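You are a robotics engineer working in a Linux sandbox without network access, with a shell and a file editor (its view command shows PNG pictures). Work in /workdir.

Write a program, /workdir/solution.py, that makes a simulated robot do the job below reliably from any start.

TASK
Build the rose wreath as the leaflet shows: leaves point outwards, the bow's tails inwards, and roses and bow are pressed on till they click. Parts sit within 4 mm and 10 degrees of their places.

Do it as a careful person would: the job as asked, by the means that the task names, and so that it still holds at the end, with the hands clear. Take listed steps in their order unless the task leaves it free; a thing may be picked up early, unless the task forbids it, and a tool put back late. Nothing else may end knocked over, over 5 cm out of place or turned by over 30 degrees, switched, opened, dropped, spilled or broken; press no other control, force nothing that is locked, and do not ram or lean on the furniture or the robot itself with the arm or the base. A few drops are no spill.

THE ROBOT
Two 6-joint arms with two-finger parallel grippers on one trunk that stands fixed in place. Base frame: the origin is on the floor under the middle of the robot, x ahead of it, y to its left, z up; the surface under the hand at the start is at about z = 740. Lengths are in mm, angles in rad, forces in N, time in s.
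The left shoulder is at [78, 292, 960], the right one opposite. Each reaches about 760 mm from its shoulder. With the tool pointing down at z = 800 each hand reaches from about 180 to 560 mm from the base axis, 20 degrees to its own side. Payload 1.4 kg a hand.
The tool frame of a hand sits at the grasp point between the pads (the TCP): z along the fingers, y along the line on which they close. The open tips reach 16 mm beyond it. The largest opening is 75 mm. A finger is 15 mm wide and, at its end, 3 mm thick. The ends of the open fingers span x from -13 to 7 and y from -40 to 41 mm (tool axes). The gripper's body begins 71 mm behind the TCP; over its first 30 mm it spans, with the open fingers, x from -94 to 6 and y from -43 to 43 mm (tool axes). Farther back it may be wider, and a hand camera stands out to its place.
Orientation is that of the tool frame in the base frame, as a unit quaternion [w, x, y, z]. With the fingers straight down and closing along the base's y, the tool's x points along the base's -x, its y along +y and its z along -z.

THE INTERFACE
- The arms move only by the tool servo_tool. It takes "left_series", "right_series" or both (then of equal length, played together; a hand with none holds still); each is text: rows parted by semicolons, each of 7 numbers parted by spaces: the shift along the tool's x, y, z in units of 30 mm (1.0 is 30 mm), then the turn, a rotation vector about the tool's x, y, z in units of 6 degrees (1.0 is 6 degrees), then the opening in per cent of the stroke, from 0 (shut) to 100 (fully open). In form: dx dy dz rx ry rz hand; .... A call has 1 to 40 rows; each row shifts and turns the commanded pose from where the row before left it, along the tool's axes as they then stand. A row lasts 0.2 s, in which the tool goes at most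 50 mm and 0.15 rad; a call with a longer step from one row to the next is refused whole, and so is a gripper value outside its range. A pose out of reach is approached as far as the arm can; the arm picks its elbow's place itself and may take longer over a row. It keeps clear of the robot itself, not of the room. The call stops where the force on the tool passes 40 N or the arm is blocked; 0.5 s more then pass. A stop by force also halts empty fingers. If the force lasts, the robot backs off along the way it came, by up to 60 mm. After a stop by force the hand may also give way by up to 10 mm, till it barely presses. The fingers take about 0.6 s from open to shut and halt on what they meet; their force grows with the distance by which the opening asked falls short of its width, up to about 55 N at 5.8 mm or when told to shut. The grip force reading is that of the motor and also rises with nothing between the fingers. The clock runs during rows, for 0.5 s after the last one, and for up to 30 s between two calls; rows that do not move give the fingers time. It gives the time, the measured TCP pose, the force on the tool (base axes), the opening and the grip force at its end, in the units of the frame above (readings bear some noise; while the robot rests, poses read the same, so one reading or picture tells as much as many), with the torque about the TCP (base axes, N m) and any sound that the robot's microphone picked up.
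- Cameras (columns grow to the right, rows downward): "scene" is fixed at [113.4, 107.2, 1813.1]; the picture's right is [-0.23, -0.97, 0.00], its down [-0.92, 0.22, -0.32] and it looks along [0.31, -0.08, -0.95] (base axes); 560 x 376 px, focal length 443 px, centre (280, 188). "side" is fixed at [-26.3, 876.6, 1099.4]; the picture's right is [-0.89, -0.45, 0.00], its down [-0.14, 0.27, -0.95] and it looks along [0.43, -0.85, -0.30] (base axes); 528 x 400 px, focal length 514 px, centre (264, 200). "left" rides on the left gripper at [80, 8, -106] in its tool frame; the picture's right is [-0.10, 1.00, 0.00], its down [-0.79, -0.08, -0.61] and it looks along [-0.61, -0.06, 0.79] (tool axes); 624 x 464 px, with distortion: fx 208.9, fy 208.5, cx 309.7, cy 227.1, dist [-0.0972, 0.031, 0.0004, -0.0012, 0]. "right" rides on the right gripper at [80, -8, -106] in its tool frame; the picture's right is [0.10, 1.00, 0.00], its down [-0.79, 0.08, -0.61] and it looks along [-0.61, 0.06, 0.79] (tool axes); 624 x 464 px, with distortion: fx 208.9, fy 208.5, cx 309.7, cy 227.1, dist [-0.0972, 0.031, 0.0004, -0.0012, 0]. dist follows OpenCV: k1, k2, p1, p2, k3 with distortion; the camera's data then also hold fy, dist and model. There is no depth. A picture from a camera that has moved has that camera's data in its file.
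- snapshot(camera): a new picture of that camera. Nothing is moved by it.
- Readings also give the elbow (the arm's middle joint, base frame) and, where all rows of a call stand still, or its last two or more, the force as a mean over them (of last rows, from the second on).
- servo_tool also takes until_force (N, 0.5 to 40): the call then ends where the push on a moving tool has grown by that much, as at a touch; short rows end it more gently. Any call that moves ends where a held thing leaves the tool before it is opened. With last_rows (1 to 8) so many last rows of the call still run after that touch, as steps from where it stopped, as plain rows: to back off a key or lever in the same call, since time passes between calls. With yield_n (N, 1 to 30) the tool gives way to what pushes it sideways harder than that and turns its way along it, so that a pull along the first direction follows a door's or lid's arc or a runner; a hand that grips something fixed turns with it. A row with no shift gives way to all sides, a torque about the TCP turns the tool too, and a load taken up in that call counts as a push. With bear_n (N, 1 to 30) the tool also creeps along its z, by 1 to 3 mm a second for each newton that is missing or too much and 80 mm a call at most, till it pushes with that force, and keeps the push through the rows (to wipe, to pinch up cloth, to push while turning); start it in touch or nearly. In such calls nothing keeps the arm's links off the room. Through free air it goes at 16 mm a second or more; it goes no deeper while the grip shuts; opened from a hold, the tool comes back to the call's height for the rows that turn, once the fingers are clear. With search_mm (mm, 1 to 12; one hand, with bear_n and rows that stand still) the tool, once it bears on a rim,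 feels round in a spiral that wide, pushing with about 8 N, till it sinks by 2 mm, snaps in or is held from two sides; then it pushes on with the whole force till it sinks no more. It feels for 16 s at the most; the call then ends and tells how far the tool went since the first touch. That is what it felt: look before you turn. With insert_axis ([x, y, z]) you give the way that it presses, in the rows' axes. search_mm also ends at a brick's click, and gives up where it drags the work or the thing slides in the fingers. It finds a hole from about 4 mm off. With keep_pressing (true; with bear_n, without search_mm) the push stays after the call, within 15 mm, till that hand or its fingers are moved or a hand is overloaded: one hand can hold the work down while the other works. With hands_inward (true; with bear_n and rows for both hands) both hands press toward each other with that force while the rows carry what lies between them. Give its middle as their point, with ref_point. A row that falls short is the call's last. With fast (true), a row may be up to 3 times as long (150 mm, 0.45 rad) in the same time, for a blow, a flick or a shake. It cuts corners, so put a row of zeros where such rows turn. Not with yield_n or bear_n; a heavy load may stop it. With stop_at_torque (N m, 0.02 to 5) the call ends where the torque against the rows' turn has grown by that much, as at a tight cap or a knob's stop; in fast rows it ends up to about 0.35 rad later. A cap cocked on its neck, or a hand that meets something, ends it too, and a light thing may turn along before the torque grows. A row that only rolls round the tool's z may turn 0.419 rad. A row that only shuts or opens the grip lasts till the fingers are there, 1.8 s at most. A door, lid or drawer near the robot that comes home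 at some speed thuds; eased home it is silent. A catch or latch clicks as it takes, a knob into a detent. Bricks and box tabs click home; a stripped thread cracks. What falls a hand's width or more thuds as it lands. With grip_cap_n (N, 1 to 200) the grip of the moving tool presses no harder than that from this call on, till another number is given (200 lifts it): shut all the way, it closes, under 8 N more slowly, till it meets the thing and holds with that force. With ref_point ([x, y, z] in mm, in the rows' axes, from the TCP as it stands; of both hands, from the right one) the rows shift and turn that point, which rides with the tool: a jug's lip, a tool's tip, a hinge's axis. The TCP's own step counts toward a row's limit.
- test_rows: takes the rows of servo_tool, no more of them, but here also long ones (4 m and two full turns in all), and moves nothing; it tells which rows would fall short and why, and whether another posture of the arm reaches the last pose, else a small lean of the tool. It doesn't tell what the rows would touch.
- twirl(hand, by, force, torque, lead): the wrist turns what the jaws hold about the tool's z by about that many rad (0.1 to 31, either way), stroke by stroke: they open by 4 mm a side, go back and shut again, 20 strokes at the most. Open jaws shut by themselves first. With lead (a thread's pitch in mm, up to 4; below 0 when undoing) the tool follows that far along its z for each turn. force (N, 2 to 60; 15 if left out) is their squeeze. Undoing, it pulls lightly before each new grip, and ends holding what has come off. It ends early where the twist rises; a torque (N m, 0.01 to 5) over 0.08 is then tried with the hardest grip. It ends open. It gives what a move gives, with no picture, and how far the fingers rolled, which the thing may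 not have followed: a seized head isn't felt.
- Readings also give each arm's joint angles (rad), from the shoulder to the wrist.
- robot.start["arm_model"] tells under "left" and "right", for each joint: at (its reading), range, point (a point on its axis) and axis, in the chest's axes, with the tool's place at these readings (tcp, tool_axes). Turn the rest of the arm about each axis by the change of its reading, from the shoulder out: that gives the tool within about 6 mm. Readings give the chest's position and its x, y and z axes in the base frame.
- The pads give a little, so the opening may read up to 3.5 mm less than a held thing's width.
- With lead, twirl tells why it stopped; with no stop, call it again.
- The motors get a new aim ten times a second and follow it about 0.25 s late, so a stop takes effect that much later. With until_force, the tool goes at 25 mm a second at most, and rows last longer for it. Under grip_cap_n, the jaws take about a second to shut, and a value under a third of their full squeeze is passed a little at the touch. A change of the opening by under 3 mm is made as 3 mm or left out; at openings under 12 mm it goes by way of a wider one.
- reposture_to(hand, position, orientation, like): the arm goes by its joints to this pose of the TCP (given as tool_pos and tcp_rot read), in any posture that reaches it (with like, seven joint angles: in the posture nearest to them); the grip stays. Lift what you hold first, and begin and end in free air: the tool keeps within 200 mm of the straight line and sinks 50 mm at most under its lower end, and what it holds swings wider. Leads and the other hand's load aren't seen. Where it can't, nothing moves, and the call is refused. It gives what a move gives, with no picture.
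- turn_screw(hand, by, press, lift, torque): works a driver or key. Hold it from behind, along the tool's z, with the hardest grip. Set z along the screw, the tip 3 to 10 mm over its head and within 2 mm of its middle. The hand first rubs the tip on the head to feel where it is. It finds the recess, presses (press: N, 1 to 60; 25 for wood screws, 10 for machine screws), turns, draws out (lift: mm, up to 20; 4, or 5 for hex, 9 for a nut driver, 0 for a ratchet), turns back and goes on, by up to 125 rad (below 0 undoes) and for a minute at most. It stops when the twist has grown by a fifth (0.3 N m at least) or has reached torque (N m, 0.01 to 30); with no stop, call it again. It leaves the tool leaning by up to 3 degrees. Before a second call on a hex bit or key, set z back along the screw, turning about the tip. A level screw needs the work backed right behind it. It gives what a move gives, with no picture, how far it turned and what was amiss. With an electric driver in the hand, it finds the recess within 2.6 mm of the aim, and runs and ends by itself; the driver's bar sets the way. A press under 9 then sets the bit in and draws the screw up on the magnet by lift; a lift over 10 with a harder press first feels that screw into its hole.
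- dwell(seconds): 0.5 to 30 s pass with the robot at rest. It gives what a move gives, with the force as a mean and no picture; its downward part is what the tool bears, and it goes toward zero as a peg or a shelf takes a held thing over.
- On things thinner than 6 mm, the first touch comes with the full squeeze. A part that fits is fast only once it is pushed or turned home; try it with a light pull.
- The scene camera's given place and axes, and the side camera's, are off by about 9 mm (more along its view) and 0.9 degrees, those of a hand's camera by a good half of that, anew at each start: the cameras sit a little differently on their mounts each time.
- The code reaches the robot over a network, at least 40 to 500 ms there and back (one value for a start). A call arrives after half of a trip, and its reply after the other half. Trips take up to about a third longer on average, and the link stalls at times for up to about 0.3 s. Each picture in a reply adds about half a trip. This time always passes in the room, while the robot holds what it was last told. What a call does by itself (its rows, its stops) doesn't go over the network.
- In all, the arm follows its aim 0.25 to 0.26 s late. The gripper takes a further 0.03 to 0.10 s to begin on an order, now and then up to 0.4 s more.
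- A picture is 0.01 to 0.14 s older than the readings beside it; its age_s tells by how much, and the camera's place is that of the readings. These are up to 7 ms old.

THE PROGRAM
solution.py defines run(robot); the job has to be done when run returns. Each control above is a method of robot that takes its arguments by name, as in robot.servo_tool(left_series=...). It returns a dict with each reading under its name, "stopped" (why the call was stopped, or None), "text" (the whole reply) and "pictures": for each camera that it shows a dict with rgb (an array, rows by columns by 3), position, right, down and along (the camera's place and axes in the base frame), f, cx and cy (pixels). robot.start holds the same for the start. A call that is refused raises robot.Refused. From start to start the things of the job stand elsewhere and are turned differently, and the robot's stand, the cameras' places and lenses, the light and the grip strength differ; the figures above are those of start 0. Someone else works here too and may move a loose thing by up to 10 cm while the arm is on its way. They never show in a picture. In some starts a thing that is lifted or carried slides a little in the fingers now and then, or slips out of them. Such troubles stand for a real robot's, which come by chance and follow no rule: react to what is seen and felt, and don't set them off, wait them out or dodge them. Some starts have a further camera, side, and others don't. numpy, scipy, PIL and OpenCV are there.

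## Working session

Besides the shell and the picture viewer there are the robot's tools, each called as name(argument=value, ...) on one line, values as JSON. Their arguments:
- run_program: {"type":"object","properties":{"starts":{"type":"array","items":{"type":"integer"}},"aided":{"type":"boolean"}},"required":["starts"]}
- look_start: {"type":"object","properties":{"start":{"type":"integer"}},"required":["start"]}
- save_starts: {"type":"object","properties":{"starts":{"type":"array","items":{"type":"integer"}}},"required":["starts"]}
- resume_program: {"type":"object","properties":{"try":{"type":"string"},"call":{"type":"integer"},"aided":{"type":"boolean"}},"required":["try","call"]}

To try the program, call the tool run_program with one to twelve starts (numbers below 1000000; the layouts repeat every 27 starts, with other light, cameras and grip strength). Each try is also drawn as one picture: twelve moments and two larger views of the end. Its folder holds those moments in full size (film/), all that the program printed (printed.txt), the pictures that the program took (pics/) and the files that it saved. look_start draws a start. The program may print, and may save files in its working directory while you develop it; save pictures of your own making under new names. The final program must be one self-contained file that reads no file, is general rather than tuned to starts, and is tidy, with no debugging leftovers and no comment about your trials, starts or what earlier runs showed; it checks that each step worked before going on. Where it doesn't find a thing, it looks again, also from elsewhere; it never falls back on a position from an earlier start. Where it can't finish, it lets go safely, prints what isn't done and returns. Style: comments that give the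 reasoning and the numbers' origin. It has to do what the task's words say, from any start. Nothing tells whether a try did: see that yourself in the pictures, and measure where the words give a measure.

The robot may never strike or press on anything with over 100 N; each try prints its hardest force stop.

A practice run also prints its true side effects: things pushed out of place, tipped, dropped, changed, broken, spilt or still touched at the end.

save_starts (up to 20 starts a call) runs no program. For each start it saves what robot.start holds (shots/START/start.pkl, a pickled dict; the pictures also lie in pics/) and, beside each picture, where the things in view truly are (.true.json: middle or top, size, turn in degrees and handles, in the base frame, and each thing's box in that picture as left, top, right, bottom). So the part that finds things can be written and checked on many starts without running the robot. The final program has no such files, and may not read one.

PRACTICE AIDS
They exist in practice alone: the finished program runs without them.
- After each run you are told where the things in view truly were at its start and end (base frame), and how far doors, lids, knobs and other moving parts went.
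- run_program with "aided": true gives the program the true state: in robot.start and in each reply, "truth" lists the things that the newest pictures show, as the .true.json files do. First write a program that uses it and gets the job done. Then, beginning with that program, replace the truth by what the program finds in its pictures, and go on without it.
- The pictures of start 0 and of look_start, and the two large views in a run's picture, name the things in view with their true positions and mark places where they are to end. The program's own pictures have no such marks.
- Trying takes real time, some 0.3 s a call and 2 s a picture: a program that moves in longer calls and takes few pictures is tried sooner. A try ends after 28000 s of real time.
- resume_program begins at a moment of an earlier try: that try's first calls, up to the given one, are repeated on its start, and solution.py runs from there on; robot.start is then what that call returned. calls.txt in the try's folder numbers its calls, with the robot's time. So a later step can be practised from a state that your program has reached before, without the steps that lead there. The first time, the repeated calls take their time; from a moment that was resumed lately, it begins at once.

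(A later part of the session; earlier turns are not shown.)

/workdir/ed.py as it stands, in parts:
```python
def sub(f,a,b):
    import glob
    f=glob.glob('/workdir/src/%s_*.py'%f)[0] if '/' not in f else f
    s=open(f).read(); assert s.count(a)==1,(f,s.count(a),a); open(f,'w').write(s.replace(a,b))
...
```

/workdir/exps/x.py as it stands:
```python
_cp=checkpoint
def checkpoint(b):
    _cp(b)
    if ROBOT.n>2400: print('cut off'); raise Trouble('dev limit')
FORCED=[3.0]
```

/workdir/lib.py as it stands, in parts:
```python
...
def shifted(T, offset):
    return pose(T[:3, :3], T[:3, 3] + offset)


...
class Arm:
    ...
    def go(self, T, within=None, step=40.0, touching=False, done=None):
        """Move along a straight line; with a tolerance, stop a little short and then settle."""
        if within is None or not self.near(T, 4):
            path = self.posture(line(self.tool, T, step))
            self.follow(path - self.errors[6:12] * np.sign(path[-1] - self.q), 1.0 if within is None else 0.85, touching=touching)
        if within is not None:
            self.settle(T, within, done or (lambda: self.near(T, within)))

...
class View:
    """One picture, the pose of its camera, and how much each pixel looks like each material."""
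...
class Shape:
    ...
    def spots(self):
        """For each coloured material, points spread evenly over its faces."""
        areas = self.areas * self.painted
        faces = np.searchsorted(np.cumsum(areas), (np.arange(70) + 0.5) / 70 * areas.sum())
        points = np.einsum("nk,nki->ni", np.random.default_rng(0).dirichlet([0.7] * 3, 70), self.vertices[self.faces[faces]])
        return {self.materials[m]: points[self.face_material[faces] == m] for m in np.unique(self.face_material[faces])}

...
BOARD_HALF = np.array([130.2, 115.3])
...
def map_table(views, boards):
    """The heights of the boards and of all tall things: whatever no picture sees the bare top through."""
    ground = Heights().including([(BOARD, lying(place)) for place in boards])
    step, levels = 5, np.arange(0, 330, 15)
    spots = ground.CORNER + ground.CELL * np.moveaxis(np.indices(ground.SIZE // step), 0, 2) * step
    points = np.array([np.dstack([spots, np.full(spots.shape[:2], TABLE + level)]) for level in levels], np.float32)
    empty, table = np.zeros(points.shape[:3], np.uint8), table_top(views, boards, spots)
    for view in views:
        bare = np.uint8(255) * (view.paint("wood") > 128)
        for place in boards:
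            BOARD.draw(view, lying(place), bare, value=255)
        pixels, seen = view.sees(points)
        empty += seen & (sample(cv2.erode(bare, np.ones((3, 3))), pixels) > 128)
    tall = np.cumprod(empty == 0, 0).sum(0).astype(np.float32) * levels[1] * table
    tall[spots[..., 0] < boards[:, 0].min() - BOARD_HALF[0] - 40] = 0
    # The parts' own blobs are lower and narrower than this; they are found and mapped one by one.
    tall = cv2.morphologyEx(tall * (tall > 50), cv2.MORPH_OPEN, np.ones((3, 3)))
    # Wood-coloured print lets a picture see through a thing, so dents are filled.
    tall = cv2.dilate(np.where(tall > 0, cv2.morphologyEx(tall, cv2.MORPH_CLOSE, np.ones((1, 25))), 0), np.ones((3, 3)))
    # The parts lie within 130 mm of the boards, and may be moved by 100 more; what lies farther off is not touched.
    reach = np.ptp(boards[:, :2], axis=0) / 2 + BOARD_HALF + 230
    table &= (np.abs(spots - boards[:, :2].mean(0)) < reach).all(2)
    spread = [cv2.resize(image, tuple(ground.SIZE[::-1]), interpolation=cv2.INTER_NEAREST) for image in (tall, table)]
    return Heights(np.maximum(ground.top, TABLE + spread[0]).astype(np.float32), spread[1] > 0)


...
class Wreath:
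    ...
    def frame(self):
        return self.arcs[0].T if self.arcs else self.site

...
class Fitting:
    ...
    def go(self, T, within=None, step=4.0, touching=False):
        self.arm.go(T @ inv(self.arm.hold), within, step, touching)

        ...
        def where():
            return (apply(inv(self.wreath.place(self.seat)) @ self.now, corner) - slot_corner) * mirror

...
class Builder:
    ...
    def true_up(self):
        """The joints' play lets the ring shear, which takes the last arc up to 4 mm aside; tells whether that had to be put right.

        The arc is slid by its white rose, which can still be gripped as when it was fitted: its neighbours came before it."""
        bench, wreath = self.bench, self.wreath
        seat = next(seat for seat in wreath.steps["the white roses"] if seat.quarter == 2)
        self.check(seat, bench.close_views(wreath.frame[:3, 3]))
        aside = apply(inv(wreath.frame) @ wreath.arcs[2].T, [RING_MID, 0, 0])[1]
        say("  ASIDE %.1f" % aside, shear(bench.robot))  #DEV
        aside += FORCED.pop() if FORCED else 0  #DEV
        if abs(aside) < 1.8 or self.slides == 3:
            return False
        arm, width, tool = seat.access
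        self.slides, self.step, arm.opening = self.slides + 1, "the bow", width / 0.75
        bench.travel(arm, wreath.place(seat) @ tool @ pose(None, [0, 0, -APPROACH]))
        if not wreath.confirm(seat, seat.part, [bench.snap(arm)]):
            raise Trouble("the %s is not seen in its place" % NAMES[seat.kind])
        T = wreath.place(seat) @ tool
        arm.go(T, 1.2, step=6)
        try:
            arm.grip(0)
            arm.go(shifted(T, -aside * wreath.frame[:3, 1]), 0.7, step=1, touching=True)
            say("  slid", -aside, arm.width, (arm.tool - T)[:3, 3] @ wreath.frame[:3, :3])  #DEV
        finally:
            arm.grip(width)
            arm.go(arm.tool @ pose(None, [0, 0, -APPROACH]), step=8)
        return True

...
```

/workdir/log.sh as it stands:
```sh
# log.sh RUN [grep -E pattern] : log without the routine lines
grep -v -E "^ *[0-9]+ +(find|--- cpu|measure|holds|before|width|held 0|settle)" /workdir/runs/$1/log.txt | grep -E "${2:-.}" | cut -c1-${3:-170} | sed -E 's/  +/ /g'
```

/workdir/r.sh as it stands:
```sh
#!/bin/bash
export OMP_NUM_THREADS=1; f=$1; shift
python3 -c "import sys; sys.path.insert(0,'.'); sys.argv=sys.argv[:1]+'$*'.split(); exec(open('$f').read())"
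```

```bash
cd /workdir && cat src/h_bench.py
```

```text
# ---------------------------------------------------------------- the bench: moving about and looking

class Part:
    """One of the sixteen parts; once it sits on an arc, its pose follows that arc's."""

    def __init__(self, kind, T):
        self.kind, self.shape, self.host, self.local = kind, SHAPES[kind], None, T
        self.seat, self.setbacks, self.pushes = None, 0, 0
        self.fumbles = 0  # failed attempts to take it up from where it lies
        self.failed = set()  # the arms and grips with which it could not be fitted
        self.stops = []  # the places where it has been put down
        self.missed = False  # whether the last picture on the way to it failed to show it

    @property
    def T(self):
        return self.local if self.host is None else self.host.T @ self.local

    @T.setter
    def T(self, T):
        self.local = T if self.host is None else inv(self.host.T) @ T

    @property
    def middle(self):
        return apply(self.T, self.shape.middle)


class Bench:
    """Both arms, and what is known of the table and the things on it."""

    def __init__(self, robot):
        self.robot = robot
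        self.arms = [Arm(robot, "left"), Arm(robot, "right")]
        self.parts, self.ground, self.calibration, self.scene_pose = [], Heights(), None, None
        self.lost = {}  # for each kind, the last part that was not where it had been
        # For each camera, the colour of the table and, once it is known, that of the boards.
        self.tints = {name: (View(robot.start["pictures"][name]).wood,) for name in ("scene", "left", "right")}

    def other(self, arm):
        return self.arms[arm is self.arms[0]]

    def nearest_arm(self, point):
        return min(self.arms, key=lambda arm: np.linalg.norm(arm.kin.foot - point[:2]))

    def things(self, *skipped):
        skipped += tuple(arm.load for arm in self.arms)
        return [(part.shape, part.T) for part in self.parts if part not in skipped]

    def around(self, point, *skipped, radius=190):
        return [(shape, T) for shape, T in self.things(*skipped) if np.linalg.norm(apply(T, shape.middle) - point) < radius]

    def heights(self, *skipped):
        return self.ground.including(self.things(*skipped))

    def airspace(self):
        """The heights for moving about: a part, 33 mm high, may lie anywhere, since things get moved unseen."""
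        return Heights(np.maximum(self.heights().top, np.minimum(self.ground.top, BOARD_TOP) + 33))

    # ---- moving

    def route(self, arm, goal, heights, balls=None):
        """A free way to a pose, as legs of postures; if there is no direct one, the arm draws in on the way."""
        direct = self.hop(arm, arm.tool, goal, heights, balls)
        for turn in (0, 0.6, -0.6) if direct is None else ():
            hub = pose(rot_z(turn) @ TOOL_DOWN, [*arm.kin.foot + 230 * rot_z(turn)[:2, 0], 930])
            second = self.hop(arm, hub, goal, heights, balls)
            first = second and self.hop(arm, arm.tool, hub, heights, balls)
            if first:
                return first + second
        return direct

    def hop(self, arm, start, goal, heights, balls):
        """The lowest free way between two poses: up, across with the joints turning evenly, and down."""
        seat, width = arm.seat(), max(arm.width, arm.opening * 0.75)
        least = min(-0.04, arm.room(start) - 0.01, arm.room(goal) - 0.01)
        low, high = sorted((start[2, 3], goal[2, 3]))
        for level in (low, high, *(high + rise for rise in (12, 25, 40, 60, 90, 130, 190))):
            first, last = (self.raised(arm, T, level) for T in (start, goal))
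            ends = arm.kin.inverse(inv(seat) @ np.array([first, last]))
            if not arm.kin.reaches(ends[1]):
                continue
            count = int(np.abs((ends[1] - ends[0]) * [1, 1, 1, 0.8, 0.6, 0.6]).max() / 0.04) + 1
            swept = np.array([seat @ arm.kin.forward(q) for q in np.linspace(*ends, 2 * (count // 2) + 3)])
            even = swept.copy()
            even[:, 2, 3] = np.linspace(first[2, 3], last[2, 3], len(even))
            for across in (even, swept):
                # The tool strays by about a centimetre on the move; the ends may lie closer than that beside something tall.
                free = heights.free(across, width, 12, 7)
                if level > high + 30:
                    close = np.linalg.norm(across[:, None, :3, 3] - across[[0, -1], :3, 3], axis=2).min(1) < 40
                    free[close] = heights.free(across[close], width, -4, 7)
                if arm.room(across).min() > least and free.all() and (not arm.load or heights.clears(across @ arm.hold, arm.load.shape.sparse, 14, 8).all()):
                    legs = [(start, first, line(start, first, 25)), (first, last, across[2::2]), (last, goal, line(last, goal, 25))]
                    legs = [arm.posture(leg) for A, B, leg in legs if gap(A, B)[0] + 100 * gap(A, B)[1] > 1]
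                    berth = balls and min(30, apart(arm_balls(arm, arm.q), balls) - 12)
                    if not balls or all(apart(arm_balls(arm, q), balls) > berth for leg in legs for q in leg):
                        return legs
        return None

    def raised(self, arm, T, level):
        """A pose lifted to a level; an arm that is nearly stretched out draws in as it rises."""
        rise, inward = max(0, level - T[2, 3]), unit(np.r_[arm.kin.foot - T[:2, 3], 0])
        options = np.array([shifted(T, rise * (UP + share * inward)) for share in (0, 0.25, 0.5, 0.8)])
        return options[np.minimum(arm.room(options), min(0, arm.room(T) - 0.01)).argmax()]

    def back_off(self, arm, heights, balls):
        """Rise out of a tight place, away from the other arm."""
        options = [line(arm.tool, shifted(arm.tool, 45.0 * way), 15) for way in grid([-2, -1, 0, 1, 2], [-2, -1, 0, 1, 2], [1, 2])]
        gaps = [min(apart(arm_balls(arm, q), balls) for q in arm.posture(path[2::2]))
                if arm.room(path[-1]) > 0 and heights.free(path[2:], arm.width).all() else -np.inf for path in options]
        if max(gaps) > min(30, apart(arm_balls(arm, arm.q), balls)):
            arm.go(options[np.argmax(gaps)][-1], step=20)

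    def travel(self, arm, goal):
        """Bring an arm to a pose; the other one first makes way, unless it holds a part."""
        other, heights = self.other(arm), self.airspace()
        if not other.load and goal is not arm.parking:
            with contextlib.suppress(Trouble):
                self.park(other)
        balls = arm_balls(other, other.q)
        legs = self.route(arm, goal, heights, balls)
        if legs is None:
            self.back_off(arm, heights, balls)
            legs = self.route(arm, goal, heights, balls)
        if legs is None:
            raise Trouble("no free way for the %s arm" % arm.side)
        for leg in legs:
            arm.follow(leg, rest=1)

    def park(self, arm):
        other = self.other(arm)
        if gap(arm.tool, arm.parking)[0] > 40:
            if not other.load and self.route(arm, arm.parking, self.airspace(), arm_balls(other, other.q)) is None:
                self.travel(other, other.parking)
            self.travel(arm, arm.parking)

    # ---- looking

    def snap(self, arm, learn=False):
        """A picture by a hand's camera; the boards' edges in it can refine the calibration."""
        reply = self.robot.snapshot(camera=arm.side)
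        picture = reply["pictures"][arm.side]
        arm.note(camera_pose(picture) @ inv(arm.mount))
        view = View(picture, arm.camera(arm.q, arm.slack)[0], *self.tints[arm.side])
        view.arm, view.q, view.slack, view.width = arm, arm.q, arm.slack, arm.width
        view = view.behind([(hand_shape(round(each.width)), each.tool) for each in self.arms])
        if learn:
            self.calibration.measure(view.behind(self.things()))
            self.calibration.solve(1)
            view.T = arm.camera(arm.q, arm.slack)[0]
        note(self, view, reply)  #DEV
        return view

    def overview(self):
        """A picture by the scene camera, with both arms out of its way."""
        for arm in self.arms:
            self.park(arm)
        return View(self.robot.snapshot(camera="scene")["pictures"]["scene"], self.scene_pose, *self.tints["scene"])

    def viewpoints(self, arm, targets, distances, wish, heights, ahead):
        """Free poses from which the camera sees some points, the best first.

        wish gives the cost of each direction to look from, and ahead the postures that the other arm is going to take."""
        target, other, sightlines = targets.mean(0), self.other(arm), self.heights()
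        R = leaning(arm, target, grid(np.arange(-0.5, 1.3, 0.2), np.arange(-0.9, 0.91, 0.3), np.arange(-1.8, 1.9, 0.36)))
        # The fingers hide the lower half of the picture; these directions lie in the upper one.
        sights = [distance * unit(np.array([a, b, 1.0])) for distance in distances for a in (-0.3, -0.12) for b in (-0.5, 0, 0.5)]
        T = np.concatenate([stack(R, target - R @ (arm.eye[:3, 3] + sight)) for sight in sights])
        T = T[arm.room(T) > 0.06]
        T = T[heights.free(T, 75, 20, 12)]
        if not len(T):
            return
        eyes, postures = (T @ arm.eye)[:, :3, 3], arm.posture(T)
        rays = targets[:, None] + (eyes[:, None] - targets)[:, :, None] * np.linspace(0.2, 1, 12)[:, None]
        blocked = rays[..., 2] < sightlines.under(rays, 4)
        balls = arm_balls(other, other.q)
        if other.load:  # the balls are made smaller, as what they hold has gaps
            blocked |= (np.linalg.norm(rays[..., None, :] - balls[0][1:], axis=-1) < 0.75 * balls[1][1:]).any(-1)
        hidden = blocked.any(2).mean(1)
        costs = wish(unit(eyes - target)) + np.linalg.norm(eyes - target, axis=1) / 250 + 0.08 * np.abs(postures - arm.q).max(1) + 4 * hidden
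        claimed = [np.concatenate(column) for column in zip(balls, *(arm_balls(other, q) for q in ahead))]
        for i in np.argsort(costs):
            if hidden[i] < 0.65 and (not other.load or apart(arm_balls(arm, postures[i]), claimed) > 28):
                self.last = costs[i], hidden[i], np.linalg.norm(eyes[i] - target), unit(eyes[i] - target)  #DEV
                yield T[i]

    def stand(self, targets, wish, arms, distances=(165, 215, 290), ahead=()):
        """Bring the first of some arms that can see some points to its viewpoint, and give that arm."""
        heights = self.airspace()
        for arm in arms:
            other = self.other(arm)
            for T in itertools.islice(self.viewpoints(arm, np.reshape(targets, (-1, 3)), distances, wish, heights, ahead), 0, 24, 4):
                if self.route(arm, T, heights, other.load and arm_balls(other, other.q)) is not None:
                    self.travel(arm, T)
                    return arm
        raise Trouble("no viewpoint")

    def close_views(self, point, count=2, earlier=()):
        """Pictures of a point from steeply above, and then from other sides.

        A leaf may show edge on in the first two; the later ones are by either arm, and never quite the same twice."""
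        arm, views = self.nearest_arm(point), list(earlier)
        for number in range(len(views), len(views) + count):
            had = unit(np.reshape([view.T[:3, 3] - point for view in views], (-1, 3)))
            height, weight = (0.9, 3) if number == 0 else (0.65, 1) if number == 1 else (RANDOM.uniform(0.35, 0.8), 3)
            wish = lambda ways: 3 * np.maximum(ways @ had.T - 0.6, 0).sum(1) + weight * np.abs(ways[:, 2] - height)
            arms = [self.other(arm), arm] if number > 1 and RANDOM.random() < 0.5 else [arm, self.other(arm)]
            views.append(self.snap(self.stand(point, wish, arms), learn=True))
        return views[len(earlier):]

    # ---- getting to know the table

    def calibrate(self):
        """Find the two boards from above, learn the arms' errors from pictures of them, and map the table."""
        for arm in self.arms:
            arm.swing(arm.parking)
        scene, turns = self.overview(), np.arange(-24, 25, 2) * DEG
        first = find_board(scene, (280, -560), (620, 680), turns)[1]
        sides = ((-620, first[1] - 380), (first[1] + 380, 740))  # the gap between the boards is wider than the wreath
        second = max((find_board(scene, (280, low), (620, high), turns) for low, high in sides if low < high), key=lambda found: found[0])[1]
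        boards = sorted((first, second), key=lambda place: -place[1])
        self.calibration, views = Calibration(self.arms, boards), []
        for arm, own in zip(self.arms, boards):
            for between_boards, distance, roll, out, side in Calibration.POSTURES:
                target = np.r_[np.mean(boards, 0)[:2] if between_boards else own[:2], TABLE]
                R = leaning(arm, target, grid(out + np.arange(0, 0.8, 0.1), [side * arm.sign], [roll * arm.sign]))
                T = stack(R, target - R @ (arm.eye[:3, 3] + distance * np.array([-0.2, 0, 0.98])))
                for reachable in T[arm.room(T) > 0.1][:1]:
                    arm.swing(reachable)
                    views.append(self.snap(arm))
            arm.swing(arm.parking)
            views.append(self.snap(arm))
        self.calibration.start(views)
        boards = self.calibration.boards
        guesses = [Guess(BOARD, lying(place), loose(1e-3, 1e-5), [scene], trust=on_top) for place in boards]
        fit(guesses, (12, 8, 5, 3, 2, 2), [loose(12, 0.016)])
        scene.T = self.scene_pose = guesses[0].views[0].T
        points = np.vstack([apply(lying(place, BOARD_TOP), at_height(grid(*[np.arange(-100, 101, 8)] * 2), 0)) for place in boards])
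        for name, own in (("scene", [scene]), *((arm.side, [view for view in views if view.arm is arm]) for arm in self.arms)):
            board = np.median(np.concatenate([view.board_tints(points) for view in own]))
            self.tints[name] = np.median([view.wood for view in own], 0), board
            for view in own:
                view.board = board
        self.ground = map_table([scene] + views, boards)
        for arm in self.arms:  # no picture shows the table under a parked hand, but there is room, as the hand is there
            under = self.ground.within(arm.parking[:3, 3], 200)
            self.ground.top[under] = np.minimum(self.ground.top, np.maximum(Heights().top, arm.parking[2, 3] - 60))[under]
        return [scene] + views

    def missing(self):
        return [kind for kind, count in STOCK.items() for _ in range(count - sum(part.kind == kind for part in self.parts))]

    def recount(self, views):
        """Find missing parts in some pictures; whatever is doubtful in them gets a closer look."""
        find_parts(views, self.ground, self.things, self.missing, self.close_views, lambda kind, T: self.parts.append(Part(kind, T)))

    def hunt(self):
        """Look all over the table for missing parts."""
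        views, boards = [self.overview()], self.calibration.boards
        for y in np.linspace(boards[0, 1] + 130, boards[1, 1] - 190, 4):
            for x in boards[:, 0].mean() + np.array([-130, 170]):
                point = np.array([x, y, BOARD_TOP]) + np.r_[RANDOM.uniform(-30, 30, 2), 0]
                with contextlib.suppress(Trouble):
                    views.append(self.snap(self.stand(point, lambda ways: 3 - 3 * ways[:, 2], [self.nearest_arm(point)], (270, 330)), learn=True))
        self.recount(views)

    def inspect(self, part, hints=()):
        """Measure a loose part's pose from near by, and give the pictures; if it is not there any more, look for it."""
        views = self.close_views(part.middle)
        for last in (False, True):
            near = [view.behind(self.around(part.middle, part)) for view in views]
            quality, _, T = search([part.kind], part.middle, 25 if last else 12, near, self.heights(part), [part.T, *hints])
            mark(views, "look %.2f" % quality, (part.kind, T))  #DEV
            if quality > (FOUND if last else SURE):
                part.T = T
                return views
            if not last:
                views += self.close_views(part.middle, 2, views)
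        self.parts.remove(part)
        self.lost[part.kind] = part
        self.recount(views)
        raise Trouble("the %s is not where it was" % NAMES[part.kind])
```

```bash
cd /workdir && cat src/e_calib.py; cat exps/dev.py
```

```text
# ---------------------------------------------------------------- calibration

def find_board(view, low, high, turns, cell=3.0):
    """The place and turn, within bounds, at which a board best covers the grey in a picture."""
    reach = 190
    xs, ys = np.meshgrid(*(np.arange(a - reach, b + reach, cell) for a, b in zip(low, high)), indexing="ij")
    points = np.dstack([xs, ys, np.full(xs.shape, BOARD_TOP - 2)])
    pixels, seen = view.sees(points)
    grey, wood = view.like(["grey", "wood"], pixels)
    signed = ((grey - wood) * seen).astype(np.float32)
    span = np.arange(-reach, reach, cell)
    u, v = np.meshgrid(span, span, indexing="ij")
    best = (-np.inf,)
    for turn in turns:
        out = (np.abs(np.dstack([u, v]) @ rot_z(turn)[:2, :2]) - BOARD_HALF).max(2)
        kernel = np.where(np.abs(out) < 24, -np.sign(out), 0.2 * (out < 0)).astype(np.float32)
        score = cv2.matchTemplate(signed, kernel, cv2.TM_CCORR) / np.abs(kernel).sum()
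        i, j = np.unravel_index(score.argmax(), score.shape)
        best = max(best, (score[i, j], low[0] + i * cell, low[1] + j * cell, turn))
    return best[0], np.array(best[1:])


def lying(place, z=TABLE):
    return pose(rot_z(place[2]), [place[0], place[1], z])


def on_top(points):
    """A board's side is too dark to tell from its shadow: only the top's edges are trusted."""
    return points[:, 2] > 13.5


class Calibration:
    """Learns the arms' errors, and the places of the two boards, from every picture that shows a board's edges."""

    NOISE = loose(0.25, 0.0012)  # of one camera pose, beyond what the errors of Arm explain

    # Postures that spread each joint widely: whether the camera aims between the boards or at the arm's own one,
    # its distance, and the tool's roll, outward lean and sideways lean.  All keep the hand 120 mm above the table.
    POSTURES = ((0, 340, 0, 0.25, 0), (0, 290, 1.5, 0.45, 0.2), (0, 330, 0.7, 0.1, -0.3), (0, 260, -0.6, 0.55, 0.1),
                (0, 330, -1.5, 0.2, 0.3), (1, 300, -0.8, 0.3, -0.25), (1, 250, 0.1, 0.1, 0), (1, 330, 1.3, 0.5, 0.15))

    def __init__(self, arms, boards):
        self.arms, self.boards, self.first = arms, np.array(boards), np.array(boards)
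        self.sights, self.seats = [], []

    def add(self, view, board, T, H, noise=0.0):
        """Note that a picture shows a board (or, with None, something lying flat) at the pose T."""
        weight = H @ np.linalg.inv(np.eye(6) + (self.NOISE + noise) @ H)
        self.sights.append((self.arms.index(view.arm), view.q, view.slack, board, inv(view.T) @ T, weight))

    def glance(self, view):
        """A rough sight of each board, which can be had while the errors are still several degrees."""
        for board, place in enumerate(self.boards):
            score, found = find_board(view, place[:2] - 66, place[:2] + 66, place[2] + np.arange(-9, 10, 1.5) * DEG)
            if score > 0.2:
                T = lying(found)
                H = self.information(view, T)
                M = freedoms(T, view.T[:3, 3])
                self.add(view, board, T, H, M @ loose([3, 3, 25], [0.1, 0.1, 0.02]) @ M.T)

    def information(self, view, T):
        points, moves, _, _, lengths, free = match(view, BOARD, T, 2)
        J = np.c_[moves, np.cross(points - view.T[:3, 3], moves)]
        return J.T @ (J * (0.01 * np.minimum(lengths, 6) * free)[:, None])

    def measure(self, view, reaches=(5, 3, 2)):
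        for board, place in enumerate(self.boards):
            guess = Guess(BOARD, lying(place), loose(reaches[0], 0.004 * reaches[0]), [view], view.T[:3, 3], on_top)
            H = fit([guess], reaches)
            if guess.share > 0.35 and guess.met[0] > 60:
                self.add(view, board, guess.T, H)

    def measure_fingers(self, arm, views):
        """Where the camera sits on the hand, from the outline of the open fingers."""
        bare = [View(view.picture, arm.eye) for view in views]
        guess = Guess(Shape(fingers(views[0].width)), np.eye(4), loose(4, 0.008), bare, arm.eye[:3, 3], lambda points: points[:, 2] > -48)
        H = fit([guess], (12, 8, 5, 3, 2, 2))
        if guess.share > 0.5:
            weight = H @ np.linalg.inv(np.eye(6) + loose(0.15, 0.001) @ H)
            self.seats.append((self.arms.index(arm), inv(guess.T) @ arm.eye, weight))

    def solve(self, rounds=2):
        """Robust least squares over both arms' errors and the boards' places."""
        usual = np.r_[Arm.USUAL, Arm.USUAL, self.first.ravel()]
        spread = np.r_[Arm.SPREAD, Arm.SPREAD, [20, 20, 0.05] * 2]
        for _ in range(rounds):
            x = np.r_[self.arms[0].errors, self.arms[1].errors, self.boards.ravel()]
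            H, g = np.diag(spread ** -2.0), (usual - x) / spread ** 2
            self.misses = []  #DEV
            for number, q, slack, board, seen, weight in self.sights:
                camera, moves = self.arms[number].camera(q, slack)
                T = lying(self.boards[board])
                miss = twist(camera @ seen, T, camera[:3, 3])
                J = np.zeros((6, len(x)))
                J[:, 30 * number:30 * number + 30] = moves
                J[:, 60 + 3 * board:63 + 3 * board] = -freedoms(T, camera[:3, 3])[:, [0, 1, 5]]
                self.misses.append(miss @ weight @ miss)  #DEV
                weight = weight / (1 + miss @ weight @ miss / 12)
                H, g = H + J.T @ weight @ J, g + J.T @ weight @ miss
            for number, eye, weight in self.seats:
                now, own = self.arms[number].eye, slice(30 * number + 24, 30 * number + 30)
                J = freedoms(now, now[:3, 3])
                H[own, own] += J.T @ weight @ J
                g[own] += J.T @ weight @ twist(now, eye, now[:3, 3])
            x = x + np.linalg.solve(H, g)
            self.arms[0].errors, self.arms[1].errors, self.boards = x[:30], x[30:60], x[60:].reshape(2, 3)

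    def place(self, view):
        view.T = view.arm.camera(view.q, view.slack)[0]
        view.hidden[:] = 0
        view.hidden = view.behind([(hand_shape(round(view.width)), view.T @ inv(view.arm.eye))]).hidden

    def start(self, views):
        for arm in self.arms:
            self.measure_fingers(arm, [view for view in views if view.arm is arm][:4])
        self.solve()
        for view in views:
            self.place(view)
        for reaches in (None, None, (16, 12, 8, 5), (8, 5, 3, 2), (3, 2, 2)):
            self.sights = []
            for view in views:
                if reaches:
                    self.measure(view, reaches)
                else:
                    self.glance(view)
            self.solve(6)
            for view in views:
                self.place(view)
import pickle,time,os,json,traceback,resource
np.set_printoptions(precision=1,suppress=True,linewidth=250)
class Counted:
    def __init__(s,r,n=0): s.r,s.n,s.start,s.Refused,s.truth=r,n,r.start,r.Refused,r.start.get('truth')
    def __getattr__(s,name):
        f=getattr(s.r,name)
        def g(**k):
            s.n+=1; r=f(**k)
            if r.get('truth'): s.truth=r['truth']
            odd=[l for l in r['text'].split('\n') if l and not re.match(r'clock|chest|stops so far|.* joints allow a turn|(left|right)_(tool_pos|tcp_rot|ft_force|ft_torque|width|grip_force|joint angles|elbow|mean force):',l)]
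            if odd and name!='snapshot': say('  !!',str(odd)[:300])
            return r
        return g
ROBOT=None
def say(*a):
    with open('log.txt','a') as f: print('%4d'%ROBOT.n,*a,file=f)
def note(b,view,reply): view.picture['call']=ROBOT.n; view.picture['cam']=view.arm.side
def mark(views,tag,*items):
    with open('marks.pkl','ab') as f:
        for v in views:
            if 'call' in v.picture: pickle.dump(dict(call=v.picture['call'],cam=v.picture['cam'],T=v.T,hidden=cv2.imencode('.png',v.hidden)[1],wood=v.wood,board=v.board,tag=tag,items=[i for i in items if i[0]]),f)
class Pk(pickle.Pickler):
    def persistent_id(s,o):
        if o is ROBOT: return 'robot'
        if isinstance(o,Shape): return 'S'+next(k for k in SHAPES if SHAPES[k] is o)
        if isinstance(o,type) and o.__module__==__name__: return 'C'+o.__name__
class Un(pickle.Unpickler):
    def persistent_load(s,p): return ROBOT if p=='robot' else SHAPES[p[1:]] if p[0]=='S' else globals()[p[1:]]
def checkpoint(b):
    import gzip
    b.bench.ground.grown={}
    with gzip.open('state%d.pkl'%ROBOT.n,'wb',1) as f: Pk(f).dump(b)
    say('--- cpu %.0f real %.0f mem %d'%(time.process_time(),time.time()-T0,resource.getrusage(0).ru_maxrss/1024))
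def restore(path):
    import gzip
    b=Un(gzip.open(path,'rb')).load()
    for p in b.bench.parts: p.__dict__.setdefault('stops',[]); p.__dict__.setdefault('fumbles',0)
    b.bench.__dict__.setdefault('lost',{}); b.__dict__.setdefault('slides',0)
    for a in b.bench.arms:
        b.bench.ground.top[:54]=888
        if a.load: grasps_of(a.load.kind).opening(np.array([a.grasp]))
    return b
T0=time.time(); RESUME=None; STOP=None
def run(robot):
    global ROBOT
    cv2.setNumThreads(1)
    ROBOT=Counted(robot,RESUME[1] if RESUME else 0)
    try:
        if RESUME: b=restore('/workdir/runs/%s/state%d.pkl'%RESUME)
        else: b=Builder(ROBOT); b.survey(); say('missing',b.bench.missing())
        if STOP:
            adv=Builder.advance; Builder.advance=lambda s:not STOP(s) and adv(s)
        with contextlib.suppress(Trouble): b.build(); checkpoint(b)
        if not STOP: b.finish(); judge(b)
    except SystemExit: pass
    except Exception: print(traceback.format_exc()[-300:]); say(traceback.format_exc())
def verdict(things):
    """dev: judge the true end state; things = (name, centre, yaw)"""
    get=lambda n:[(np.array(c,float),y) for m,c,y in things if n in m]
    lo,pl,le,ro,bo=get('looped'),get('plain'),get('leaf'),get('rose'),get('bow'); bad=[]
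    if [len(x) for x in (lo,pl,le,ro,bo)]!=[1,3,5,6,1]: return 'counts %s'%[len(x) for x in (lo,pl,le,ro,bo)]
    h=lo[0][1]+90; c=lo[0][0][:2]-polar(86.7,h,-1.6); worst=[0,0]
    arcs={0:(c,h)}
    def near(name,items,p,z,yaw):
        q,y=min(items,key=lambda i:np.linalg.norm(i[0][:2]-p)); d=np.linalg.norm(q-np.r_[p,z]); a=0 if yaw is None else abs(wrap((y-yaw)*DEG))/DEG
        worst[0]=max(worst[0],d); worst[1]=max(worst[1],a)
        if d>3.5 or a>8 or abs(q[2]-z)>1.1: bad.append('%s %.1f/%.0f z%+.0f'%(name,d,a,q[2]-z))
        return q,y
    for k in (1,2,3):
        q,y=near('arc%d'%k,pl,c+polar(69.8,h+90*k,-1.6),751,h+90*k-90); arcs[k]=(q[:2]-polar(69.8,y+90,-1.6),y+90)
    for k,a in ((0,-28.2),(0,28.2),(1,0),(2,0),(3,0)): near('leaf%d'%k,le,arcs[k][0]+polar(109.2,arcs[k][1]+a),759,arcs[k][1]+a)
    for k in (1,2,3):
        for a in (-23.1,23.1): near('rose%d'%k,ro,arcs[k][0]+polar(80,arcs[k][1]+a),770,None)
    near('bow',bo,c+polar(62,h),769,h-90)
    return ('BAD '+', '.join(bad[:5])+' (%d)'%len(bad)) if bad else 'GOOD %.1f mm %.0f deg'%tuple(worst)
FORCED=[]
def shear(robot):
    """dev: the true sideways offset of the last arc, from the looped arc's two leaves"""
    try:
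        robot.snapshot(camera='scene'); get=lambda n:[np.array(t['centre'][:2],float) for t in robot.truth if n in t['name']]
        lo=get('looped')[0]; near=lambda n,k,s=1:sorted(get(n),key=lambda p:s*np.linalg.norm(p-lo))[:k]
        a,b=near('leaf s',2); y=unit(a-b); far=near('plain',1,-1)[0]
        y*=np.sign(np.cross(np.r_[lo-far,0],np.r_[y,0])[2]); yaw=[t['yaw'] for t in robot.truth if 'looped' in t['name']][0]
        return 'true by leaves %.1f by yaw %.1f'%((far-lo)@y-3.2,(far-lo)@polar(1,yaw+180)-3.2)
    except Exception as e: return repr(e)
def judge(b):
    if ROBOT.truth:
        ROBOT.snapshot(camera='scene'); v=verdict([(t['name'],t['centre'],t['yaw']) for t in ROBOT.truth if re.search('arc|leaf s|wreath rose|bow',t['name'])]); say('VERDICT',v); print(v)
```

```bash
cd /workdir && cat > tmp/e.py <<'EOF'
from ed import *
sub('fa','''    tall[spots[..., 0] < boards[:, 0].min() - BOARD_HALF[0] - 40] = 0
''','''    # The space round the boards, and in front of them, is kept for the parts; seen only from afar, these can pass for something tall.
    beside = np.abs(spots[..., 1] - boards[:, 1].mean()) < np.ptp(boards[:, 1]) / 2 + BOARD_HALF[1] + 130
    tall[spots[..., 0] < boards[:, 0].min() - np.where(beside, 0, BOARD_HALF[0] + 40)] = 0
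''')
sub('e','View(view.picture, arm.eye) for','View(view.picture, arm.eye, view.wood) for')
sub('k','if abs(aside) < 1.8 or','if abs(aside) < 1.5 or')
sub('k','''            arm.go(shifted(T, -aside * wreath.frame[:3, 1]), 0.7, step=1, touching=True)
''','''            arm.go(shifted(T, -1.2 * aside * wreath.frame[:3, 1]), 0.7, step=1, touching=True)  # a fifth is lost in the rose's play
''')
EOF
./r.sh tmp/e.py; sed -i '/FORCED=\[3.0\]/d' exps/x.py; sed -i 's/,-1\.6)/,-1.3)/g; s/-3\.2/-2.6/g' exps/dev.py; grep -n "1\.3)\|2\.6" exps/dev.py | cut -c1-150; cat ed.py; ./log.sh 060_start96 'FETCH|SETBACK|plan|push|BRING' 170 | tail -120
```

```text
62:    h=lo[0][1]+90; c=lo[0][0][:2]-polar(86.7,h,-1.3); worst=[0,0]
70:        q,y=near('arc%d'%k,pl,c+polar(69.8,h+90*k,-1.3),751,h+90*k-90); arcs[k]=(q[:2]-polar(69.8,y+90,-1.3),y+90)
84:        return 'true by leaves %.1f by yaw %.1f'%((far-lo)@y-2.6,(far-lo)@polar(1,yaw+180)-2.6)
def sub(f,a,b):
    import glob
    f=glob.glob('/workdir/src/%s_*.py'%f)[0] if '/' not in f else f
    s=open(f).read(); assert s.count(a)==1,(f,s.count(a),a); open(f,'w').write(s.replace(a,b))
def swap(f,start,end,new):
    import glob
    f=glob.glob('/workdir/src/%s_*.py'%f)[0]
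    s=open(f).read(); assert s.count(start)==1,(f,start); a=s.index(start); b=s.index(end,a+1) if end else len(s); open(f,'w').write(s[:a]+new+s[b:])
 432 FETCH leaf [ 218.1 -153.9 741.4] tilt 34
 437 plan 8.4 left grip 0 cost 2.6 lean 42 room 0.13 at [ 226. -157.4 741.5]
 440 SETBACK no free way for the left arm
 440 FETCH leaf [ 226. -157.4 741.5] tilt 33
 445 plan 8.2 left grip 0 cost 2.6 lean 41 room 0.16 at [ 226.3 -157.5 741.4]
 458 SETBACK the leaf was not gripped well
 458 FETCH leaf [ 430.9 -158.3 758.2] tilt 3
 465 plan 1.1 right grip 0 cost 0.0 lean 28 room 0.76 at [ 431. -157.5 758. ]
 476 BRING 0.9 seat (0, -1) [443.7 134.9 776.8] lean 29 room 0.16
 500 FETCH leaf [566. -30.7 741.1] tilt 35
 505 plan 8.2 right grip 1 cost 2.1 lean 41 room 0.48 at [565. -29.7 741.3]
 509 SETBACK the leaf may have been moved
 509 FETCH leaf [565. -29.7 741.3] tilt 34
 514 plan 7.4 right grip 1 cost 2.1 lean 41 room 0.49 at [565. -29.9 741.2]
 525 SETBACK the leaf was not gripped well
 525 FETCH leaf [429.3 282.5 755.7] tilt 34
 531 plan 0.6 left grip 0 cost 0.2 lean 17 room 0.48 at [428.8 283.3 754.6]
 540 BRING 0.3 seat (3, 1) [344.2 -21.6 782. ] lean 14 room 0.52
 570 FETCH leaf [ 226.3 -157.5 741.3] tilt 34
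 575 push 3.9 instead of 9.9 left [ 195.5 -172.6 743.7] [ 20.7 -14. 0. ] [-0.3 -0.3 -0.9]
 596 FETCH leaf [ 226.3 -158.6 742. ] tilt 33
 603 plan 10.2 left grip 0 cost 2.6 lean 41 room 0.29 at [ 227.3 -160.3 741.1]
 620 SETBACK the leaf was not gripped well
 620 FETCH leaf [ 227.3 -160.3 741.1] tilt 34
 626 push 3.9 instead of 9.8 right [ 199.4 -178.7 744.2] [ 21.6 -12.5 0. ] [-0.3 0.3 -0.9]
 643 FETCH leaf [ 235.6 -165.5 741. ] tilt 34
 649 push 4.4 instead of inf right [ 229.9 -202.1 744.2] [11.8 33. 0. ] [-0.3 0.3 -0.9]
 665 FETCH leaf [ 237.1 -154.3 741. ] tilt 34
 672 push 4.4 instead of inf right [ 227.1 -177.1 744.5] [12. 32.9 0. ] [-0.3 0.3 -0.9]
 687 FETCH leaf [ 235.5 -135.2 741.2] tilt 33
 692 push 5.9 instead of inf left [ 207.7 -138.5 745.9] [ 12.3 -21.7 0. ] [-0.2 -0.6 -0.8]
 700 SETBACK the leaf may have been moved
 700 FETCH leaf [565. -29.9 741.2] tilt 34
 706 plan 8.5 right grip 0 cost 1.8 lean 49 room 0.48 at [571.7 -22.6 742.1]
 709 SETBACK the leaf may have been moved
 709 FETCH leaf [571.7 -22.6 742.1] tilt 34
 714 push 2.4 instead of 9.7 right [561.3 -48.5 743.2] [-35.7 41.8 0. ] [ 0.3 0.2 -0.9]
 734 FETCH leaf [549.4 5.1 741.3] tilt 34
 741 plan 8.0 left grip 0 cost 2.3 lean 36 room 0.19 at [565.1 -2.9 740.8]
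 744 SETBACK the leaf may have been moved
 744 FETCH leaf [565.1 -2.9 740.8] tilt 32
 751 plan 8.3 left grip 0 cost 2.3 lean 42 room 0.28 at [564.5 -3.3 740.9]
 763 BRING 5.4 seat None [368.1 300.4 775.2] lean 40 room 0.46
 770 FETCH leaf [370.3 296.5 755.9] tilt 34
 775 plan 2.1 left grip 0 cost 0.2 lean 19 room 0.43 at [369.7 296.3 756. ]
 783 BRING 0.2 seat (1, -1) [350.7 197.2 781.8] lean 13 room 0.72
 832 FETCH leaf [ 238.4 -132.3 740.4] tilt 33
 837 push 5.9 instead of inf right [ 238.3 -170.5 742.6] [ 7.9 34.1 0. ] [ 0.1 0.1 -1. ]
 851 FETCH leaf [ 239.8 -132.4 741.6] tilt 32
 858 SETBACK no grasp for the leaf
 858 FETCH white [ 309.8 -125.7 771.1] tilt 0
 868 plan 3.7 left grip 0 cost 0.0 lean 0 room 0.20 at [ 311.9 -125.7 768.6]
 877 BRING 3.7 seat None [358.2 297.4 778.2] lean 2 room 0.63
 884 FETCH leaf [ 239.8 -129.4 742.1] tilt 34
 889 push 5.8 instead of inf right [ 220.8 -158.4 744.2] [-6.3 24.2 0. ] [-0.3 0.3 -0.9]
 905 FETCH leaf [ 238.7 -124.7 742. ] tilt 32
 910 SETBACK no grasp for the leaf
 910 FETCH white [ 301.4 -225.1 768.3] tilt 2
 920 plan 3.7 right grip 0 cost 0.0 lean 1 room 0.79 at [ 302.7 -223.2 769.4]
 924 SETBACK the white rose may have been moved
 924 FETCH white [ 302.7 -223.2 769.4] tilt 1
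 932 plan 3.7 right grip 0 cost 0.0 lean 1 room 0.83 at [ 302.6 -223.9 769.6]
 939 BRING 3.7 seat None [ 334. -123.1 779.8] lean 1 room 0.34
 946 FETCH leaf [ 231.3 -114.7 741.8] tilt 32
 950 push 4.4 instead of inf right [ 205.7 -137.5 744.8] [-1.5 25. 0. ] [-0.4 0.1 -0.9]
 967 FETCH leaf [ 230.8 -105.6 741.2] tilt 33
 972 SETBACK no grasp for the leaf
 972 FETCH white [ 334.8 -123.7 770.3] tilt 0
 981 plan 3.8 left grip 0 cost 0.0 lean 2 room 0.23 at [ 334.7 -124.6 768.5]
 995 BRING 3.7 seat None [274.3 307. 780.8] lean 4 room 0.49
1002 FETCH leaf [234.3 -97.7 741. ] tilt 33
1007 push 5.1 instead of inf left [ 202. -103.2 744.4] [ 14.1 -20.7 0. ] [-0.3 -0.3 -0.9]
1027 FETCH leaf [ 234.7 -100.4 742.3] tilt 33
1033 SETBACK no grasp for the leaf
1033 FETCH leaf [ 238.4 -102.4 741.6] tilt 33
1037 push 5.8 instead of inf right [ 212.7 -127.2 744.8] [-2.6 24.9 0. ] [-0.4 0.1 -0.9]
1056 FETCH leaf [237.5 -94.9 741.3] tilt 33
1061 SETBACK no grasp for the leaf
1061 FETCH leaf [239.6 -89.1 741. ] tilt 33
1065 push 5.3 instead of inf right [ 236.2 -122.2 745.9] [ 7.6 34.2 0. ] [-0. 0.6 -0.8]
1079 FETCH leaf [239.4 -89.5 741.7] tilt 33
1084 SETBACK no grasp for the leaf
1084 FETCH leaf [239.3 -86.3 741.9] tilt 32
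1088 push 5.0 instead of inf right [ 214.7 -111.3 744.6] [-4.4 24.6 0. ] [-0.4 0.1 -0.9]
1108 FETCH leaf [236.8 -74.4 741.2] tilt 33
1113 SETBACK no grasp for the leaf
1113 FETCH leaf [236.3 -68.3 740.9] tilt 33
1117 push 5.0 instead of inf right [210.7 -92.6 744.8] [-2. 24.9 0. ] [-0.4 0.1 -0.9]
1134 FETCH leaf [235.6 -60.4 741.7] tilt 33
1139 SETBACK no grasp for the leaf
1139 FETCH leaf [235.7 -54.1 741.8] tilt 33
1143 push 3.3 instead of inf right [234. -92.3 744.5] [ 0.4 65. 0. ] [-0.3 0.2 -0.9]
1160 FETCH leaf [236.2 -17.2 741.5] tilt 33
1165 plan 2.2 right grip 0 cost 0.1 lean 10 room 0.77 at [237. -16.6 741.7]
1174 BRING 0.5 seat (2, -1) [233.3 85. 779.4] lean 21 room 0.26
1225 FETCH orange [ 365.7 -342.1 755.4] tilt 1
1231 plan 0.1 right grip 0 cost 0.0 lean 14 room 0.30 at [ 365.5 -341.5 755.8]
1238 BRING 0.0 seat (3, 0) [311.1 10. 779. ] lean 12 room 0.57
1254 peg pushed [-0.6 -1.3 2.4]
1262 FETCH orange [ 387.3 -216. 769.1] tilt 1
1267 plan 0.1 right grip 0 cost 0.0 lean 14 room 0.47 at [ 387.3 -213.8 769.5]
1274 BRING 0.0 seat (2, 0) [268.9 111. 779. ] lean 13 room 0.40
1323 FETCH orange [417.6 -75.8 768.8] tilt 3
1328 plan 0.2 left grip 0 cost 0.0 lean 14 room 0.19 at [416.8 -73.4 768.7]
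1341 BRING 0.0 seat (1, 0) [374.7 159. 778.2] lean 13 room 0.76
1394 FETCH white [ 262.1 -309.9 756.2] tilt 2
1399 plan 0.1 right grip 0 cost 0.0 lean 12 room 0.41 at [ 261.8 -309.3 756.4]
1406 BRING 0.0 seat (3, 0) [375.7 8.5 778.5] lean 11 room 0.44
1431 FETCH white [359. 296.3 769.5] tilt 0
1436 plan 0.1 left grip 0 cost 0.0 lean 14 room 0.39 at [358.8 297.9 770.1]
1443 BRING 0.0 seat (2, 0) [270.8 51.5 778.4] lean 13 room 0.78
1475 FETCH white [271.3 309.4 770.5] tilt 1
1492 plan 0.1 left grip 0 cost 0.0 lean 15 room 0.30 at [271. 310.5 769.4]
1499 BRING 0.1 seat (1, 0) [311.9 157.5 776.9] lean 13 room 0.36
1542 FETCH bow [539.2 222.2 756.7] tilt 0
1546 plan 4.0 left grip 1 cost 0.0 lean 0 room 0.26 at [538.9 221.6 754.4]
1562 BRING 4.0 seat None [366.8 308.7 776.9] lean 1 room 0.72
1569 FETCH bow [345.4 308.7 768.4] tilt 0
1573 plan 0.5 left grip 0 cost 0.5 lean 0 room 0.57 at [345. 308.7 768.4]
1580 BRING 0.0 seat (0, 0) [423.4 84.1 783.8] lean 1 room 0.44
```

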